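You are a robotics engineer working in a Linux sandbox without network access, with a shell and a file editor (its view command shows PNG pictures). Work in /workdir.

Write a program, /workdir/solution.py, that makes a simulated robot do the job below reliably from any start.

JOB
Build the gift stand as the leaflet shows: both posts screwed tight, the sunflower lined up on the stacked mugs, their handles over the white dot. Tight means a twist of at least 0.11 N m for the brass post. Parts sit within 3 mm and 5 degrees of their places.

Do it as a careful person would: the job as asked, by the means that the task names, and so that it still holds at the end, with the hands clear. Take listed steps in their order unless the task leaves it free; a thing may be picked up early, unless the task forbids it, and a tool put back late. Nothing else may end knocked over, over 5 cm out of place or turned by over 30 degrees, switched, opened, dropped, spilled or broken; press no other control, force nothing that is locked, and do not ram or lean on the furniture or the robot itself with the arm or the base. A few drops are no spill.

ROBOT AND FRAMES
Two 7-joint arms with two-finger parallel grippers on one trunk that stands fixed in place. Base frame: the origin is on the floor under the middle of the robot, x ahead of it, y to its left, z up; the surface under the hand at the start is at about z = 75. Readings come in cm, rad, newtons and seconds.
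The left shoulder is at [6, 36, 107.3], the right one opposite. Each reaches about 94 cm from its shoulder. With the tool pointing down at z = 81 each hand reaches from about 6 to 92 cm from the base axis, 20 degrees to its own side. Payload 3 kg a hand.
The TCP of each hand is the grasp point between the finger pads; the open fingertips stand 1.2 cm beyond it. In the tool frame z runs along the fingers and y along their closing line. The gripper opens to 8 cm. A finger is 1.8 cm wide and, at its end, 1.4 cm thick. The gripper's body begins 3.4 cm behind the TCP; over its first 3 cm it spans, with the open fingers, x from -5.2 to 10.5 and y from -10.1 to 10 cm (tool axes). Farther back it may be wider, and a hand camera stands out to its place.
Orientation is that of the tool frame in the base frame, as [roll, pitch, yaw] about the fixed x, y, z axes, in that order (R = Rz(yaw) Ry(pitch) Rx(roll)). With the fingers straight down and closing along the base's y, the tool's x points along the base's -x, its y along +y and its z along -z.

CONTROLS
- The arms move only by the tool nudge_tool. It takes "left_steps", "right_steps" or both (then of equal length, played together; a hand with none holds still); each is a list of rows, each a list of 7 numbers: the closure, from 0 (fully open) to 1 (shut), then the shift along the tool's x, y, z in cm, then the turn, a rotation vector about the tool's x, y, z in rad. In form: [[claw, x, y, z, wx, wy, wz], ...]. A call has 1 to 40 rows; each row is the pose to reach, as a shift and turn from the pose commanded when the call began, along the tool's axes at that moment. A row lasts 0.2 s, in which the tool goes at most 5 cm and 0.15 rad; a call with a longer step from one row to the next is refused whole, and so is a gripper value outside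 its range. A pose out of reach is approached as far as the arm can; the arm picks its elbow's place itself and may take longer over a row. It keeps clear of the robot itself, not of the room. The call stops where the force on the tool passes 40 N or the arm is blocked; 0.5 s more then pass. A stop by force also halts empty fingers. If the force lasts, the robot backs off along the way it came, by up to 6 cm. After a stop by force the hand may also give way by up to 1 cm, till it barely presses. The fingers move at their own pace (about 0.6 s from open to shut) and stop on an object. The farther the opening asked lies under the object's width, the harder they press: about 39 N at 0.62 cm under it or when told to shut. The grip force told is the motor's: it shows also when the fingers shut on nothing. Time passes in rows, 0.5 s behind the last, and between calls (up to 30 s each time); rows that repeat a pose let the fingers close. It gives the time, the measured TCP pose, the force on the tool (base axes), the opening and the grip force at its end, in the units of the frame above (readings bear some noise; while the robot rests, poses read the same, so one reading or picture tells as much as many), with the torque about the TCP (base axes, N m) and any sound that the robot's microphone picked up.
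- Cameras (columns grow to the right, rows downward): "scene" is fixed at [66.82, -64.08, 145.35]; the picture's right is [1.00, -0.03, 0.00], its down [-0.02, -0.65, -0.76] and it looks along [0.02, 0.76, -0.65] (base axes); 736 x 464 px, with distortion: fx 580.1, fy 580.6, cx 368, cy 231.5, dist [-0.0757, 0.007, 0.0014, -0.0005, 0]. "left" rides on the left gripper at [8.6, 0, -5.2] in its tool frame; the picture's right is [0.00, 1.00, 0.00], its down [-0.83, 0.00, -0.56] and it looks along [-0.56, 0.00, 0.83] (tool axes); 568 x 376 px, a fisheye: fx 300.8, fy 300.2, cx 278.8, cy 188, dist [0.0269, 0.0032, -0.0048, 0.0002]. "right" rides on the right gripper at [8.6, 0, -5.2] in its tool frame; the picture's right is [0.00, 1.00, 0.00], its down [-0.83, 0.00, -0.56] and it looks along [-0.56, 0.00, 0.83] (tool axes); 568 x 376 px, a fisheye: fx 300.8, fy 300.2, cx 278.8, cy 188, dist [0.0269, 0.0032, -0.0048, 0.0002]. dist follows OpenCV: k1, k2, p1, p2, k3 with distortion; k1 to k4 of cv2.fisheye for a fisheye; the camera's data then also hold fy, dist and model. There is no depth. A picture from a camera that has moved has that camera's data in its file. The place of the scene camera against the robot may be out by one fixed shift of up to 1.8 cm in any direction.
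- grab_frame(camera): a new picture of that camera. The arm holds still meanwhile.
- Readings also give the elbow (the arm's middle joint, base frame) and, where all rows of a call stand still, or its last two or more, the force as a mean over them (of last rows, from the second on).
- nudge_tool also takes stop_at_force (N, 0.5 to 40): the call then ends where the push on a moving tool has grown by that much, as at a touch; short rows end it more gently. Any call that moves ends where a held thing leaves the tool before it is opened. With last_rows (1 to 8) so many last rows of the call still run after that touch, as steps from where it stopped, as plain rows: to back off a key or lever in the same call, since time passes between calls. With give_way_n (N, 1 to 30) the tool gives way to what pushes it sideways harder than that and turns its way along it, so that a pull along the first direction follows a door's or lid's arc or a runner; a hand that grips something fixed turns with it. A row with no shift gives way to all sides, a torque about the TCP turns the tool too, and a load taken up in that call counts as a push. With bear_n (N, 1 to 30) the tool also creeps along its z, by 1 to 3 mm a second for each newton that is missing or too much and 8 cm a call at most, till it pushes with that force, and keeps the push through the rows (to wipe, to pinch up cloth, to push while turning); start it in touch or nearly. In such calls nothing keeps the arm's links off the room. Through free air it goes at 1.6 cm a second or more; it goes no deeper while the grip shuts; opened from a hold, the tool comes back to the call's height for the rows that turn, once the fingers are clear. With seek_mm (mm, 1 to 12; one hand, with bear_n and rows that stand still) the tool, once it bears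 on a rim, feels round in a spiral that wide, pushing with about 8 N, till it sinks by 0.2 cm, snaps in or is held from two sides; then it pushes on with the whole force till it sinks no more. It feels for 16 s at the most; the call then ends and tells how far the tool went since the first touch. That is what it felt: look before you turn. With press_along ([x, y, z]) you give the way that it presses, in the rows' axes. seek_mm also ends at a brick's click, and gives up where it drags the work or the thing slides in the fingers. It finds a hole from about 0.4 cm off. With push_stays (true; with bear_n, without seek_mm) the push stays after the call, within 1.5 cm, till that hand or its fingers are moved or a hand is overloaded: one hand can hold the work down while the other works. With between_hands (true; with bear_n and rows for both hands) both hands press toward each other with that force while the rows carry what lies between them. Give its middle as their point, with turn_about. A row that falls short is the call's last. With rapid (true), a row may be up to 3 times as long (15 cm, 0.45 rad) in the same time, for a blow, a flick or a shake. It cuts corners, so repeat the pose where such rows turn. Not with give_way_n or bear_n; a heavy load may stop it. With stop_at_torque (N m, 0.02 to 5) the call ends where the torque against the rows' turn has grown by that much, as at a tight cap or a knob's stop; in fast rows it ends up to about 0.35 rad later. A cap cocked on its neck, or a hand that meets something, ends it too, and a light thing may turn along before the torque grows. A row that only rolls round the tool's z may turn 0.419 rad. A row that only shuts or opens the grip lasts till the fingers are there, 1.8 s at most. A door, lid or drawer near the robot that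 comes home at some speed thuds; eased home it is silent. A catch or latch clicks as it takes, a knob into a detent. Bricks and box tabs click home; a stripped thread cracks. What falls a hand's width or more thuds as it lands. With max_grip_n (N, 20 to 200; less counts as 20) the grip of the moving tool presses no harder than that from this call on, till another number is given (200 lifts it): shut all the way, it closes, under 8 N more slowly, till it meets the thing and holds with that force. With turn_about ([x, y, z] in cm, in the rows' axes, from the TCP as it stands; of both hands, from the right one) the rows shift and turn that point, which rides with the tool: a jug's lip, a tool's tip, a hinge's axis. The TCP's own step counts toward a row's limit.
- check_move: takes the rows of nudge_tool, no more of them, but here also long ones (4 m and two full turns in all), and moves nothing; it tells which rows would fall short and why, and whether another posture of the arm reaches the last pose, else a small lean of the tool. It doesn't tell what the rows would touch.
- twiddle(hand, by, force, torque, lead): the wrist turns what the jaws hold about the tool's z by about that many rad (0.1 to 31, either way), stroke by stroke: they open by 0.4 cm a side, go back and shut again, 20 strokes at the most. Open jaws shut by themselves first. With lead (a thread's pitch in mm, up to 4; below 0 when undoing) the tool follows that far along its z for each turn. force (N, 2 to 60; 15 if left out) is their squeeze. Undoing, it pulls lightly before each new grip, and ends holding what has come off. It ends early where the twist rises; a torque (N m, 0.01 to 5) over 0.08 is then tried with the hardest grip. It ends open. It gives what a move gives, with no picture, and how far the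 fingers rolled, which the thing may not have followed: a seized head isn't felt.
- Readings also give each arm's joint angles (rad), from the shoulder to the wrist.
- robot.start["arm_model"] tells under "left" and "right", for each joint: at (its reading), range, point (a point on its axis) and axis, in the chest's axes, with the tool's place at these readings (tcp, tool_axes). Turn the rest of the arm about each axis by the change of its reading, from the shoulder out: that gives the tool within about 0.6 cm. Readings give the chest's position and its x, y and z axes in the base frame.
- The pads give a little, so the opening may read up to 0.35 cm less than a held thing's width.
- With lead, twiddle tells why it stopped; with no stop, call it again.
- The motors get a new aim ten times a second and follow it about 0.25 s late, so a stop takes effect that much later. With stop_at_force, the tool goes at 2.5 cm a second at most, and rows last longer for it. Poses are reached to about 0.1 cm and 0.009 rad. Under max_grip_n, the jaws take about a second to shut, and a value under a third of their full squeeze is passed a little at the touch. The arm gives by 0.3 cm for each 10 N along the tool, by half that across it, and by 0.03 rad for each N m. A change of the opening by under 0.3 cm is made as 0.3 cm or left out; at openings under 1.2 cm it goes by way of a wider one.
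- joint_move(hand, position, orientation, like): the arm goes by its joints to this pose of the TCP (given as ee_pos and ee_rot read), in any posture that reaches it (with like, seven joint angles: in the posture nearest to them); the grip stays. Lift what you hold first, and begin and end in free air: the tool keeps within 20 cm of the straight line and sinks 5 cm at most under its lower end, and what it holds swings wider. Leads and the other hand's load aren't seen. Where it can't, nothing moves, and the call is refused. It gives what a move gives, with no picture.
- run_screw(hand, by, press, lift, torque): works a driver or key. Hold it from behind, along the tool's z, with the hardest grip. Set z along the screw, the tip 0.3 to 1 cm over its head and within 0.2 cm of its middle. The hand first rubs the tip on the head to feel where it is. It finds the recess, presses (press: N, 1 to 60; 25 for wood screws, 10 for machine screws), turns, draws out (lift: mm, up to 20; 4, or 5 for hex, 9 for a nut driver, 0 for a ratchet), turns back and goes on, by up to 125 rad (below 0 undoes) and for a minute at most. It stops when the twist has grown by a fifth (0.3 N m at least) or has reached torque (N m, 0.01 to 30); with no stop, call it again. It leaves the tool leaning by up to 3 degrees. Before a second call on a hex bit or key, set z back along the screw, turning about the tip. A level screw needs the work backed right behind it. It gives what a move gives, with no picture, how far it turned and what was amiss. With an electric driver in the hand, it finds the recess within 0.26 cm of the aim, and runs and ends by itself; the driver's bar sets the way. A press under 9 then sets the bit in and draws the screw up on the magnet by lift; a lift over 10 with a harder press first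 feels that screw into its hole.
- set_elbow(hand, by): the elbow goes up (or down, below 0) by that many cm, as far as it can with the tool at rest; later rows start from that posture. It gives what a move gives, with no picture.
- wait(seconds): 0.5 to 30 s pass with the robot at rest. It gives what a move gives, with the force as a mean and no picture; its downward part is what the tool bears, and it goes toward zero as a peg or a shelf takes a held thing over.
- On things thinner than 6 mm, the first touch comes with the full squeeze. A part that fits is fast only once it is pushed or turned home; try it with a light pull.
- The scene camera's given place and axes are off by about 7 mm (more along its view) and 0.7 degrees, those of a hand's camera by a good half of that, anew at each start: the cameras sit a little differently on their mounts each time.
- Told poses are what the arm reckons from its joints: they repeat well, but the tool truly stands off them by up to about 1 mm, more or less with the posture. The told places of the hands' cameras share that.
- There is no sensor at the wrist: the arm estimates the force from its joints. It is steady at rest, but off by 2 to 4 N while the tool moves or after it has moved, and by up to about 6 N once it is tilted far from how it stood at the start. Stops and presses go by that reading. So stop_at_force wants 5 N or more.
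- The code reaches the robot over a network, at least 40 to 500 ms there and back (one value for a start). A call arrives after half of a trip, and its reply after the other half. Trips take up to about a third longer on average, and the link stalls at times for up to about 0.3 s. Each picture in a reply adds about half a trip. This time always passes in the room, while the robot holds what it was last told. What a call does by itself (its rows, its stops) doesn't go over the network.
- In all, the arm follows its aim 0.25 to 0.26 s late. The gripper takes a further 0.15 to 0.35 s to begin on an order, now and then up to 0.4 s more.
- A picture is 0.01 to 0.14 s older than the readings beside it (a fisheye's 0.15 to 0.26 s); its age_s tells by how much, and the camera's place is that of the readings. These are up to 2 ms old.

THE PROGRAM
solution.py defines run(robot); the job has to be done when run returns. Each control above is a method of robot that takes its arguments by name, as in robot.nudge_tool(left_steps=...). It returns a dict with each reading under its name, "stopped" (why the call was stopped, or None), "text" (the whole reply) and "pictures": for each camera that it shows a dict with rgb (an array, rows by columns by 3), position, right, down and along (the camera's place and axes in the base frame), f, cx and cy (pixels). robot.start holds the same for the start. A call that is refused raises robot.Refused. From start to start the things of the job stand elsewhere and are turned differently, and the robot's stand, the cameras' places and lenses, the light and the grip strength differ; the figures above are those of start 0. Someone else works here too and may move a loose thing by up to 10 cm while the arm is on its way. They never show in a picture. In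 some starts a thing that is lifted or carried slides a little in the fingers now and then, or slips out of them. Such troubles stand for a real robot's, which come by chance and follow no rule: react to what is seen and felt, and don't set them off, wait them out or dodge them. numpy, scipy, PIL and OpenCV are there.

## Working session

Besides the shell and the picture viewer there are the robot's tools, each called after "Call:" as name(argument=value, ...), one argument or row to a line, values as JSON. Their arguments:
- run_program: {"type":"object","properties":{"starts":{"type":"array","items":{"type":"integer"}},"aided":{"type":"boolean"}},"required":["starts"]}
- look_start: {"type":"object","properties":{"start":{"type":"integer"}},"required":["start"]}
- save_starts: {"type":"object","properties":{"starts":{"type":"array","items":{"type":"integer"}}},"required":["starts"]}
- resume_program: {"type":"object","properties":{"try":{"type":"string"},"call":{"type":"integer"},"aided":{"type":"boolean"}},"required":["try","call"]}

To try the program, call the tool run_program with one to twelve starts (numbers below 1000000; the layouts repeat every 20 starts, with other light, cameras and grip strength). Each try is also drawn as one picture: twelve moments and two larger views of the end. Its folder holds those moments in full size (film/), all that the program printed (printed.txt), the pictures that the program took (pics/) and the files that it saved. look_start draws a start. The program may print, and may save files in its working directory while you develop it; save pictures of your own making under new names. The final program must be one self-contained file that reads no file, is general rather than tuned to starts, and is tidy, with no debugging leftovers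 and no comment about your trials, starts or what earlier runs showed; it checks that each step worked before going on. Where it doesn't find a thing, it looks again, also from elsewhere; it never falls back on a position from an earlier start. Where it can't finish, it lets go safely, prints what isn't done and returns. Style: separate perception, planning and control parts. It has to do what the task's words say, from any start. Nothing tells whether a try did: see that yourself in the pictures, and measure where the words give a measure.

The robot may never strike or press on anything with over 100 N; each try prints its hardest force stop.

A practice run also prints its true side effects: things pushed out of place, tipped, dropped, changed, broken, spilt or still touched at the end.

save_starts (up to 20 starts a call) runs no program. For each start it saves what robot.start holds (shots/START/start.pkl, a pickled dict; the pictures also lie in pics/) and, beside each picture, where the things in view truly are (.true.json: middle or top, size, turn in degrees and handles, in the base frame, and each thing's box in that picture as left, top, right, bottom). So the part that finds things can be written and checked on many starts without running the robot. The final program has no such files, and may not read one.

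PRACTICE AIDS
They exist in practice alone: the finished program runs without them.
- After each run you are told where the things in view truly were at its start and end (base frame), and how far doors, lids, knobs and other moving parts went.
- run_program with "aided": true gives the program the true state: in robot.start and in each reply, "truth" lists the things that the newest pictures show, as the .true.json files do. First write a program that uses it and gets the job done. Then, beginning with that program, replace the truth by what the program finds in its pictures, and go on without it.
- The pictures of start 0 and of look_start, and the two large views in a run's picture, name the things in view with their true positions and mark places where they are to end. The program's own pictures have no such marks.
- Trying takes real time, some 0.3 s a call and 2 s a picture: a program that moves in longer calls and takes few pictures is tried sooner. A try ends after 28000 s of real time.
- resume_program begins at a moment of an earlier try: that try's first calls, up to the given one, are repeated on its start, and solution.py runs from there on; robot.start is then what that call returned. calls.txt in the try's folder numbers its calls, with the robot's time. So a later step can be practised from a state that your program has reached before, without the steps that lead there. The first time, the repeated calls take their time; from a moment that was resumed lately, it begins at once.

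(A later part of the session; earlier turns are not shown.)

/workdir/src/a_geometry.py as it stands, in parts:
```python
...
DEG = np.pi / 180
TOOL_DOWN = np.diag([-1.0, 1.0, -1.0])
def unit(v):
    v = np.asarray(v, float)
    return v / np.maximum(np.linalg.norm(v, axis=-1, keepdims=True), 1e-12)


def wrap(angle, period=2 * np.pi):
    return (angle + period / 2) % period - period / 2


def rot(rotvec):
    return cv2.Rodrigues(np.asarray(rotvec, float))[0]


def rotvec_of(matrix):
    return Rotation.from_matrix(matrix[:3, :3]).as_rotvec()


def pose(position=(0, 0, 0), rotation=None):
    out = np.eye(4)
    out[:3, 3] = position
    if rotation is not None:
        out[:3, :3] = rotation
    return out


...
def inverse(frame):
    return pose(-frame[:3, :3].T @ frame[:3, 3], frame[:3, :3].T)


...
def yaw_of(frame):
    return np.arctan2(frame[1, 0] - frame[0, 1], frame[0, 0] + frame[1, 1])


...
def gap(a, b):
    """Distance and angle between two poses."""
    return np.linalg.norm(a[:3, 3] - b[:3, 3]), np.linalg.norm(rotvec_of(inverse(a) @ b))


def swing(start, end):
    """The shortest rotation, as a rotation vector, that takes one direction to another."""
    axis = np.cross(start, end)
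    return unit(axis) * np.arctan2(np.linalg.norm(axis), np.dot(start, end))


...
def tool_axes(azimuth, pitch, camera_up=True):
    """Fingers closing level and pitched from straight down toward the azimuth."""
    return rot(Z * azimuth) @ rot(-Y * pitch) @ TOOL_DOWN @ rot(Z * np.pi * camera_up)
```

View /workdir/v/a.png

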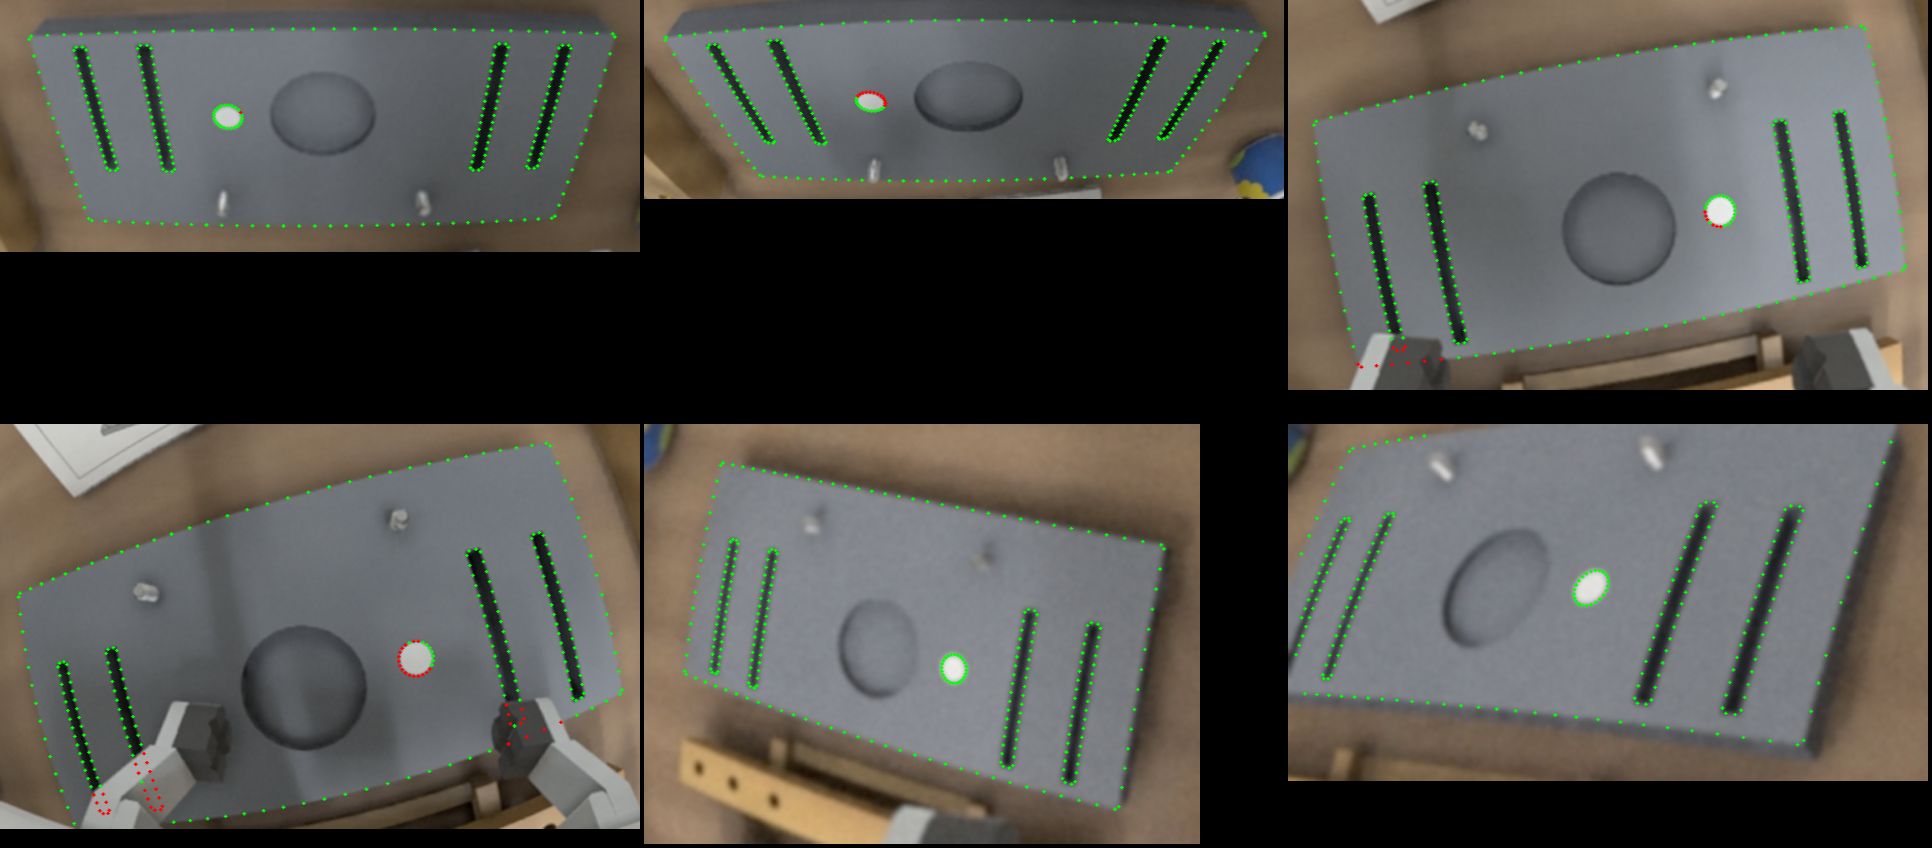

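```bash
cd /workdir && cat > src/f_arm.py <<'EOF'


# ======================================================================================
# Planning: what the arms reach
# ======================================================================================

UPPER_ARM, FOREARM, FOREARM_SKEW = 32.66, 39.28, 12.1 * DEG
FLANGE_BACK, WRIST_OFFSET = 20.7, 8.8
ROLL_MIDDLE, ROLL_RANGE = 45 * DEG, 164 * DEG


@dataclass
class Posture:
    """An arm's posture with the elbow up, and what it has to spare in stretch and in roll."""
    flange: np.ndarray
    wrist: np.ndarray
    elbow: np.ndarray
    roll: float
    spare_reach: float
    spare_roll: float
    bend: float


@dataclass
class Arm:
    """Rolls count about the tool's z, toward the side on which the last joint has more travel."""
    sign: int

    @property
    def shoulder(self):
        return np.array([6, 36 * self.sign, 107.3])

    def posture(self, tool):
        fingers = tool[:3, 2]
        flange = tool[:3, 3] - FLANGE_BACK * fingers
        forearm = unit(flange - self.shoulder) - 0.2 * Z
        for _ in range(4):
            outward = unit(forearm - (forearm @ fingers) * fingers)
            wrist = flange - WRIST_OFFSET * outward
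            stretch, ahead = np.linalg.norm(wrist - self.shoulder), unit(wrist - self.shoulder)
            up = unit(Z - ahead[2] * ahead)
            rise = np.arccos(min((stretch ** 2 + FOREARM ** 2 - UPPER_ARM ** 2) / (2 * stretch * FOREARM), 1))
            forearm = ahead * np.cos(rise - FOREARM_SKEW) - up * np.sin(rise - FOREARM_SKEW)
        elbow = wrist - FOREARM * (ahead * np.cos(rise) - up * np.sin(rise))
        roll = wrap(self.sign * np.arctan2(outward @ tool[:3, 1], -outward @ tool[:3, 0]) - ROLL_MIDDLE)
        return Posture(flange, wrist, elbow, roll + ROLL_MIDDLE, UPPER_ARM + FOREARM - stretch,
                       ROLL_RANGE - abs(roll), np.arccos(forearm @ fingers))

    def unrolled(self, position, lean):
        azimuth = np.arctan2(*(position - self.shoulder)[1::-1])
        return rot([*lean, 0]) @ rot(Z * azimuth) @ TOOL_DOWN

    def coordinates(self, tool):
        """Position, lean and roll: straight lines in these keep the last joint within its travel."""
        lean = swing(-Z, tool[:3, 2])[:2]
        roll = self.sign * yaw_of(self.unrolled(tool[:3, 3], lean).T @ tool[:3, :3])
        joint = self.posture(tool).roll
        return np.r_[tool[:3, 3], lean, joint + wrap(roll - joint)]

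    def tool_at(self, values):
        return pose(values[:3], self.unrolled(values[:3], values[3:5]) @ rot(Z * self.sign * values[5]))

    def path(self, waypoints, step, turn):
        """Poses from the first waypoint (left out) through the others, no further apart than given."""
        poses = []
        for start, end in zip(waypoints, waypoints[1:]):
            first, last = self.coordinates(start), self.coordinates(end)
            count = max(1, int(np.ceil(np.linalg.norm(last[:3] - first[:3]) / step)))
            while True:
                leg = [self.tool_at(values) for values in np.linspace(first, last, count + 1)]
                widest = max(gap(a, b)[1] for a, b in zip(leg, leg[1:]))
                if widest <= turn:
                    break
                count = int(count * widest / turn) + 1
            poses += leg[1:]
        return poses
EOF
cat > dev/hand1.py <<'EOF'


import pickle
np.set_printoptions(precision=2, suppress=True, linewidth=200)
class Hand0(Arm):
    def __init__(self, robot, side):
        self.robot, self.side = robot, side
        self.sign = 1 if side == 'left' else -1
        self.closure = 0.0
        self.read(robot.start); self.aim = self.pose.copy()
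    def read(self, d):
        s = self.side
        self.d = d
        self.pose = pose(d[s + '_ee_pos'], Rotation.from_euler('xyz', d[s + '_ee_rot']).as_matrix())
        self.q = np.array(d[s + '_joint angles']); self.width = d[s + '_grip_width']
        self.force = np.array(d[s + '_force']); self.torque = np.array(d[s + '_wrist_torque']); self.gf = d[s + '_grasp_force']
        return d
    def rows(self, poses, closures):
        rel = [inverse(self.aim) @ p for p in poses]
        return [[float(c), *map(float, r[:3, 3]), *map(float, rotvec_of(r))] for r, c in zip(rel, closures)]
    def run(self, poses, closures=None, **kw):
        closures = [self.closure] * len(poses) if closures is None else closures
        for i in range(0, len(poses), 40):
            rows = self.rows(poses[i:i + 40], closures[i:i + 40])
            d = self.read(self.robot.nudge_tool(**{self.side + '_steps': rows}, **kw))
            self.closure = rows[-1][0]; self.aim = poses[i:i + 40][-1].copy()
            if d['stopped'] or gap(self.aim, self.pose)[0] > 0.5 or gap(self.aim, self.pose)[1] > 0.04 or 'bear_n' in kw or 'give_way_n' in kw:
                print('   off:', np.round(gap(self.aim, self.pose), 2), str(d['stopped'])[:100])
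                self.aim = self.pose.copy()
                break
        return d
    def go(self, *ways, step=3.5, turn=0.13, **kw): return self.run(self.path([self.aim, *ways], step, turn), **kw)
    def check(self, *ways):
        ps = self.path([self.aim, *ways], 20, 0.5)
        return self.robot.check_move(**{self.side + '_steps': self.rows(ps, [self.closure] * len(ps))})
    def grip(self, width, **kw): return self.run([self.aim], [1 - width / 8], **kw)
    def snap(self, name=None, cam=None):
        d = self.robot.grab_frame(camera=cam or self.side); pic = d['pictures'][cam or self.side]
        self.truth = d.get('truth'); self.read(d)
        keep = {k: v for k, v in d.items() if k not in ('pictures', 'truth')}
        if name: pickle.dump(dict(pic, T=self.pose, width=self.width, truth=d.get('truth'), reply=keep, side=self.side), open(name + '.pkl', 'wb'))
        return pic
def near(truth, name, p):
    c = [t for t in truth or [] if name in t['name']]
    if not c: return None
    t = min(c, key=lambda t: np.linalg.norm(np.array(t['centre']) - p))
    return t['centre'], t['yaw'], t['tilt'], t['foot_top_z']
A = lambda p, az, pi, up=True: pose(p, tool_axes(az * DEG, pi * DEG, up))
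EOF
cat > /tmp/t.py <<'EOF'
from lib import *
A = lambda p, az, pi, up=True: pose(p, tool_axes(az * DEG, pi * DEG, up))
L,R=Arm(1),Arm(-1)
def show(n,arm,T):
    p=arm.posture(T); print('%-22s reach %.1f roll %.0f spare %.0f bend %.0f'%(n,p.spare_reach,p.roll/DEG,p.spare_roll/DEG,p.bend/DEG),p.wrist,p.elbow)
show('start',L,A([59.92,27.24,110.05],0,0,False)); show('startR',R,A([54.49,-27.23,107.59],0,0,False))
for s in (0,10):
    show('mug up',L,A([80,3.5+s,80.5],-30,45)); show('mug up top',L,A([80,3.5+s,96],-30,45));show('mug down',L,A([80,3.5+s,80.5],-30,20,False))
    for y in (.9,-8.9):
        show('coaster L',L,A([60.5,y+s,81.5],0,50));show('coaster R',R,A([60.5,y+s,81.5],0,50))
    for y in (14.1,-7.1):
        show('slot L',L,A([77.5,y+s,81.5],0,50));show('slot R',R,A([77.5,y+s,81.5],0,50))
    for x in (64.9,74.8):
        show('spoon L',L,A([x,-17+s,84.3],0,40));show('spoon R',R,A([x,-17+s,84.3],0,40))
    for y in (14.2,-4.5,-7.2):
        show('hole L',L,A([85.5,y+s,107],0,40));show('hole R',R,A([85.5,y+s,107],0,40))
    show('bar',L,A([85.5,12.8+s,99],-90,20,False))
    for az in (-60,-40,-20,0,20,60): show('post L %d'%az,L,A([85.5,8.5+s,94.8],az,35))
    for az in (-20,0,20,53,80): show('post R %d'%az,R,A([85.5,-1.5+s,94.8],az,35))
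    print()
EOF
./py /tmp/t.py
```

```text
start                  reach 20.5 roll -9 spare 110 bend 90 [ 51.23  28.65 130.75] [ 13.35  34.81 139.1 ]
startR                 reach 26.3 roll -10 spare 109 bend 85 [ 45.83 -28.8  128.29] [  8.88 -35.48 139.83]
mug up                 reach 9.2 roll 200 spare 9 bend 15 [60.77 11.17 89.28] [ 34.64  23.01 116.12]
mug up top             reach 11.8 roll 194 spare 15 bend 25 [ 61.01  11.95 104.61] [ 30.69  25.21 125.76]
mug down               reach 5.6 roll 8 spare 127 bend 53 [66.16 10.07 96.97] [ 34.81  23.58 116.39]
coaster L              reach 22.4 roll 72 spare 137 bend 25 [46.43  9.25 96.94] [ 26.8   22.24 128.38]
coaster R              reach 21.5 roll 74 spare 135 bend 27 [46.22 -7.55 96.69] [ 26.71 -21.35 127.86]
coaster L              reach 17.2 roll 82 spare 127 bend 33 [45.46 -0.19 95.77] [ 26.19  17.48 125.09]
coaster R              reach 25.1 roll 58 spare 151 bend 19 [ 47.62 -16.38  98.36] [ 26.96 -26.12 130.31]
slot L                 reach 13.7 roll 94 spare 115 bend 13 [61.23 22.88 94.32] [ 34.29  29.28 122.17]
slot R                 reach 2.3 roll 117 spare 92 bend 42 [59.11  6.23 91.78] [ 31.52 -15.7  109.13]
slot L                 reach 6.3 roll 112 spare 97 bend 33 [59.57  1.09 92.33] [ 32.62  18.65 114.87]
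slot R                 reach 12.3 roll 105 spare 104 bend 18 [ 60.21 -15.61  93.09] [ 33.93 -25.49 120.57]
spoon L                reach 9.0 roll 110 spare 99 bend 45 [49.25 -8.75 98.19] [ 26.77  14.51 120.47]
spoon R                reach 24.9 roll 93 spare 116 bend 13 [ 51.28 -25.79  99.9 ] [ 27.9  -31.06 131.02]
spoon L                reach 2.2 roll 125 spare 84 bend 53 [57.61 -9.81 96.89] [ 30.25  14.47 111.2 ]
spoon R                reach 18.4 roll 133 spare 76 bend 16 [ 56.86 -23.39  96.27] [ 31.97 -29.56 126.03]
hole L                 reach 8.4 roll 157 spare 52 bend 48 [ 65.99  17.64 117.65] [ 29.86  28.7  128.38]
hole R                 reach -4.5 roll 145 spare 64 bend 77 [ 66.67   9.15 118.22] [ 35.48 -14.06 112.61]
hole L                 reach 0.8 roll 148 spare 61 bend 68 [ 66.49   0.2  118.07] [ 32.69  20.2  117.52]
hole R                 reach 4.9 roll 150 spare 59 bend 56 [ 66.34  -8.86 117.94] [ 31.08 -24.72 124.91]
hole L                 reach -0.6 roll 149 spare 60 bend 76 [ 66.43  -2.63 118.02] [ 33.7   18.29 112.21]
hole R                 reach 6.0 roll 152 spare 57 bend 53 [ 66.25 -11.35 117.87] [ 30.71 -25.89 126.12]
bar                    reach -1.2 roll 73 spare 136 bend 105 [ 77.09  22.32 117.56] [ 38.9   29.67 112.05]
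post L -60             reach 4.4 roll -126 spare -7 bend 62 [ 71.29  18.95 108.76] [ 34.97  28.43 120.34]
post L -40             reach 6.3 roll 211 spare -2 bend 49 [ 68.77  16.69 107.41] [ 33.9   27.42 121.96]
post L -20             reach 6.9 roll 181 spare 28 bend 44 [ 67.5   14.82 106.71] [ 33.42  26.56 122.33]
post L 0               reach 6.4 roll 152 spare 57 bend 48 [ 67.27  12.65 107.31] [ 33.24  25.62 122.03]
post L 20              reach 4.7 roll 128 spare 81 bend 60 [ 67.79   9.41 108.63] [ 33.41  24.2  120.57]
post L 60              reach -2.1 roll 100 spare 109 bend 101 [ 71.42   1.42 110.85] [ 36.73  19.76 108.97]
post R -20             reach 1.6 roll 127 spare 82 bend 70 [ 67.85  -2.54 108.71] [ 33.82 -20.95 115.45]
post R 0               reach 3.6 roll 148 spare 61 bend 55 [ 67.52  -6.18 107.48] [ 33.6  -22.62 118.52]
post R 20              reach 4.3 roll 175 spare 34 bend 49 [ 67.86  -8.74 106.73] [ 33.8  -23.75 119.29]
post R 53              reach 3.1 roll 219 spare -10 bend 59 [ 70.55 -12.1  107.85] [ 34.95 -25.28 117.95]
post R 80              reach -0.4 roll -120 spare -1 bend 87 [ 75.28 -15.36 109.27] [ 37.65 -26.57 108.2 ]

mug up                 reach 12.1 roll -134 spare -15 bend 14 [60.42 17.45 90.84] [ 34.76  26.2  119.27]
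mug up top             reach 15.0 roll 211 spare -2 bend 24 [ 60.43  19.5  105.33] [ 29.94  28.75 128.3 ]
mug down               reach 8.9 roll 17 spare 136 bend 47 [65.72 18.71 97.08] [ 34.97  27.61 119.84]
coaster L              reach 25.5 roll 54 spare 155 bend 18 [48.   17.98 98.81] [ 26.93  27.02 130.71]
coaster R              reach 15.9 roll 83 spare 126 bend 35 [45.28  2.16 95.57] [ 26.03 -16.55 124.25]
coaster L              reach 22.5 roll 71 spare 138 bend 25 [46.45  9.44 96.96] [ 26.81  22.34 128.44]
coaster R              reach 21.4 roll 74 spare 135 bend 27 [46.2  -7.36 96.66] [ 26.7  -21.25 127.81]
slot L                 reach 12.3 roll 56 spare 153 bend 14 [64.84 31.36 98.61] [ 34.38  33.76 123.3 ]
slot R                 reach -4.2 roll 123 spare 86 bend 57 [58.59 16.69 91.17] [ 31.47 -10.48  99.49]
slot L                 reach 10.8 roll 107 spare 102 bend 22 [59.99 11.32 92.83] [ 33.61  23.37 119.33]
slot R                 reach 8.4 roll 109 spare 100 bend 28 [59.76 -5.4  92.56] [ 33.08 -20.58 117.07]
spoon L                reach 15.6 roll 108 spare 101 bend 34 [49.51  1.37 98.41] [ 27.23  19.1  125.47]
spoon R                reach 22.8 roll 106 spare 103 bend 20 [ 49.74 -15.46  98.6 ] [ 27.73 -25.8  129.45]
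spoon L                reach 8.2 roll 123 spare 86 bend 39 [57.81  0.37 97.07] [ 31.07  18.76 119.19]
spoon R                reach 15.0 roll 127 spare 82 bend 25 [ 57.48 -14.07  96.79] [ 31.67 -25.06 124.28]
hole L                 reach 10.7 roll 167 spare 42 bend 44 [ 65.64  26.24 117.35] [ 29.    32.24 130.18]
hole R                 reach -10.7 roll 140 spare 69 bend 79 [ 67.01  18.58 118.5 ] [ 38.    -7.37 113.18]
hole L                 reach 5.3 roll 151 spare 58 bend 55 [ 66.31   9.78 117.92] [ 30.94  25.16 125.39]
hole R                 reach 0.3 roll 148 spare 61 bend 71 [ 66.47   0.85 118.05] [ 33.   -19.54 115.48]
hole L                 reach 4.2 roll 149 spare 60 bend 58 [ 66.39   7.27 117.98] [ 31.34  23.94 124.01]
hole R                 reach 1.7 roll 148 spare 61 bend 65 [ 66.49  -1.9  118.07] [ 32.31 -21.17 119.74]
bar                    reach 0.2 roll 80 spare 129 bend 105 [ 76.82  31.25 117.95] [ 37.78  33.87 114.52]
post L -60             reach 6.2 roll -118 spare 1 bend 63 [ 71.14  27.77 109.42] [ 34.51  32.4  122.82]
post L -40             reach 8.5 roll 221 spare -12 bend 48 [ 68.53  25.2  107.95] [ 33.4   31.27 124.44]
post L -20             reach 9.5 roll 192 spare 17 bend 40 [ 67.08  23.21 106.82] [ 32.94  30.36 124.88]
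post L 0               reach 9.4 roll 160 spare 49 bend 41 [ 66.85  21.48 107.01] [ 32.8   29.61 124.84]
post L 20              reach 8.1 roll 133 spare 76 bend 51 [ 67.51  18.78 108.3 ] [ 32.92  28.47 124.19]
post L 60              reach 2.0 roll 99 spare 110 bend 87 [ 71.45  11.53 110.93] [ 35.14  25.11 117.25]
post R -20             reach -3.7 roll 126 spare 83 bend 82 [ 67.9    7.37 108.76] [ 35.74 -15.16 108.  ]
post R 0               reach -1.3 roll 146 spare 63 bend 73 [ 67.62   3.63 107.55] [ 34.58 -17.62 107.42]
post R 20              reach -0.2 roll 169 spare 40 bend 67 [ 68.27   0.44 106.8 ] [ 34.37 -19.4  107.07]
post R 53              reach -0.9 roll 208 spare 1 bend 71 [ 71.25  -3.63 107.28] [ 36.06 -21.08 107.29]
post R 80              reach -3.9 roll -125 spare -6 bend 83 [ 75.62  -6.01 108.86] [ 39.55 -21.55 108.05]
```

```bash
cd /workdir && sed -i 's/np.cos(rise - FOREARM_SKEW) - up \* np.sin(rise - FOREARM_SKEW)/np.cos(rise + FOREARM_SKEW) - up * np.sin(rise + FOREARM_SKEW)/' src/f_arm.py && ./py /tmp/t.py | cut -c1-64 | paste - - | head -44 && cat > dev/e2.py <<'EOF'
def eye_pose(eye, az, pi, up):
    R = tool_axes(az * DEG, pi * DEG, up); return pose(np.array(eye, float) - R @ [8.6, 0, -5.2], R)
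def run(robot):
    L, R = Hand0(robot, 'left'), Hand0(robot, 'right')
    s = [t for t in robot.start['truth'] if 'brass post' in t['name']][0]['centre'][1] + 17
    x0, y0 = 81.9, 3.5 + s
    L.snap('l0'); R.snap('r0')
    R.go(A([48, -38, 106], 0, 0, False))
    for n, e, az, pi, up in (('l1', (-20, 8, 106), -15, 0, 0), ('l2', (-6, 18, 107), -105, 0, 0), ('l3', (-2, 14, 112), -10, 34, 1), ('l4', (-16, 10, 109), -10, 34, 1)):
        L.go(eye_pose(np.add(e, (x0, y0, 0)), az, pi, up)); robot.wait(seconds=0.5); L.snap(n)
    L.go(A([50, 42, 106], 0, 34))
    for n, e, az, pi, up in (('r1', (-24, -24, 106), 30, 0, 0), ('r2', (-10, -34, 108), 100, 0, 0), ('r3', (-2, -12, 113), 15, 34, 1), ('r4', (-15, -10, 110), 15, 34, 1)):
        R.go(eye_pose(np.add(e, (x0, y0, 0)), az, pi, up)); robot.wait(seconds=0.5); R.snap(n)
    if abs(robot.start['left_ee_pos'][0] - 59.92) < .02:
        R.go(A([58, -8, 104], 0, 0, True))
        L.go(eye_pose((58, 16, 108), -90, 45, False))
        for k, (az, w) in enumerate(((0, 8), (90, 8), (90, 3), (90, 0), (45, 0))):
            R.go(A([58, -8, 104], -az, 0, True)); R.grip(w); robot.wait(seconds=0.5); L.snap('g%d' % k)
        R.go(A([58, -8, 108], 90, 60, False)); R.grip(3); robot.wait(seconds=0.5); L.snap('g5')
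EOF
cat src/a_geometry.py src/f_arm.py dev/hand1.py dev/e2.py > solution.py
```

```text
start                  reach 20.5 roll -9 spare 110 bend 66 [ 51	startR                 reach 26.3 roll -10 spare 109 bend 61 [ 4
mug up                 reach -0.1 roll -20 spare 99 bend 28 [ 70	mug up top             reach 6.1 roll -90 spare 29 bend 14 [ 62.
mug down               reach 5.6 roll 10 spare 129 bend 28 [66.0	coaster L              reach 18.8 roll 35 spare 154 bend 28 [ 49
coaster R              reach 18.0 roll 37 spare 156 bend 29 [ 49	coaster L              reach 14.1 roll 47 spare 162 bend 31 [48.
coaster R              reach 22.1 roll 27 spare 146 bend 27 [ 49	slot L                 reach 8.5 roll 29 spare 148 bend 13 [ 66.
slot R                 reach 1.4 roll 89 spare 120 bend 30 [61.7	slot L                 reach 4.0 roll 72 spare 137 bend 24 [63.4
slot R                 reach 7.3 roll 41 spare 160 bend 16 [ 65.	spoon L                reach 7.7 roll 85 spare 124 bend 31 [ 52.
spoon R                reach 17.9 roll 24 spare 143 bend 11 [ 57	spoon L                reach 1.7 roll 107 spare 102 bend 35 [59.
spoon R                reach 8.8 roll 29 spare 148 bend 14 [ 67.	hole L                 reach 8.1 roll 146 spare 63 bend 26 [ 66.
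hole R                 reach -4.5 roll 135 spare 74 bend 55 [ 67	hole L                 reach 0.7 roll 138 spare 71 bend 46 [ 67.
hole R                 reach 4.7 roll 139 spare 70 bend 34 [ 67.	hole L                 reach -0.6 roll 140 spare 69 bend 54 [ 67
hole R                 reach 5.7 roll 141 spare 68 bend 31 [ 66.	bar                    reach -1.2 roll 80 spare 129 bend 82 [ 76
post L -60             reach 4.1 roll -113 spare 6 bend 42 [ 71.	post L -40             reach 6.0 roll 223 spare -14 bend 27 [ 68
post L -20             reach 6.9 roll 182 spare 27 bend 19 [ 67.	post L 0               reach 6.1 roll 140 spare 69 bend 26 [ 68.
post L 20              reach 4.3 roll 114 spare 95 bend 40 [ 68.	post L 60              reach -2.1 roll 88 spare 121 bend 81 [ 72
post R -20             reach 1.4 roll 115 spare 94 bend 49 [ 68.	post R 0               reach 3.4 roll 137 spare 72 bend 33 [ 68.
post R 20              reach 4.3 roll 173 spare 36 bend 24 [ 68.	post R 53              reach 2.9 roll -129 spare -10 bend 37 [ 7
post R 80              reach -0.4 roll -108 spare 11 bend 66 [ 7	
mug up                 reach 3.7 roll -23 spare 96 bend 14 [ 70.	mug up top             reach 7.8 roll -67 spare 52 bend 15 [ 65.
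mug down               reach 8.9 roll 23 spare 142 bend 24 [65.5	coaster L              reach 22.8 roll 25 spare 144 bend 26 [ 49
coaster R              reach 13.0 roll 50 spare 159 bend 32 [48.	coaster L              reach 18.9 roll 35 spare 154 bend 28 [ 49
coaster R              reach 17.9 roll 38 spare 157 bend 29 [ 49	slot L                 reach 9.7 roll 13 spare 132 bend 8 [ 67.1
slot R                 reach -4.3 roll 102 spare 107 bend 40 [60	slot L                 reach 6.5 roll 50 spare 159 bend 18 [65.3
slot R                 reach 5.2 roll 62 spare 147 bend 21 [64.2	spoon L                reach 12.6 roll 71 spare 138 bend 23 [ 53
spoon R                reach 16.5 roll 44 spare 163 bend 16 [ 56	spoon L                reach 6.7 roll 94 spare 115 bend 24 [61.0
spoon R                reach 9.3 roll 61 spare 148 bend 15 [ 64.	hole L                 reach 10.5 roll 159 spare 50 bend 20 [ 65
hole R                 reach -10.7 roll 129 spare 80 bend 58 [ 6	hole L                 reach 5.1 roll 140 spare 69 bend 33 [ 67.
hole R                 reach 0.3 roll 139 spare 70 bend 49 [ 67.	hole L                 reach 4.0 roll 139 spare 70 bend 36 [ 67.
hole R                 reach 1.5 roll 138 spare 71 bend 43 [ 67.	bar                    reach 0.1 roll 88 spare 121 bend 82 [ 76.
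post L -60             reach 5.7 roll -103 spare 16 bend 44 [ 71	post L -40             reach 7.9 roll -123 spare -4 bend 28 [ 68
post L -20             reach 9.4 roll 200 spare 9 bend 17 [ 66.9	post L 0               reach 9.1 roll 148 spare 61 bend 19 [ 67.
post L 20              reach 7.5 roll 117 spare 92 bend 31 [ 68.	post L 60              reach 1.7 roll 87 spare 122 bend 68 [ 72.
post R -20             reach -3.7 roll 115 spare 94 bend 61 [ 68	post R 0               reach -1.3 roll 138 spare 71 bend 50 [ 68
post R 20              reach -0.2 roll 166 spare 43 bend 43 [ 68	post R 53              reach -0.9 roll 215 spare -6 bend 48 [ 70
post R 80              reach -3.9 roll -114 spare 5 bend 62 [ 74	
```

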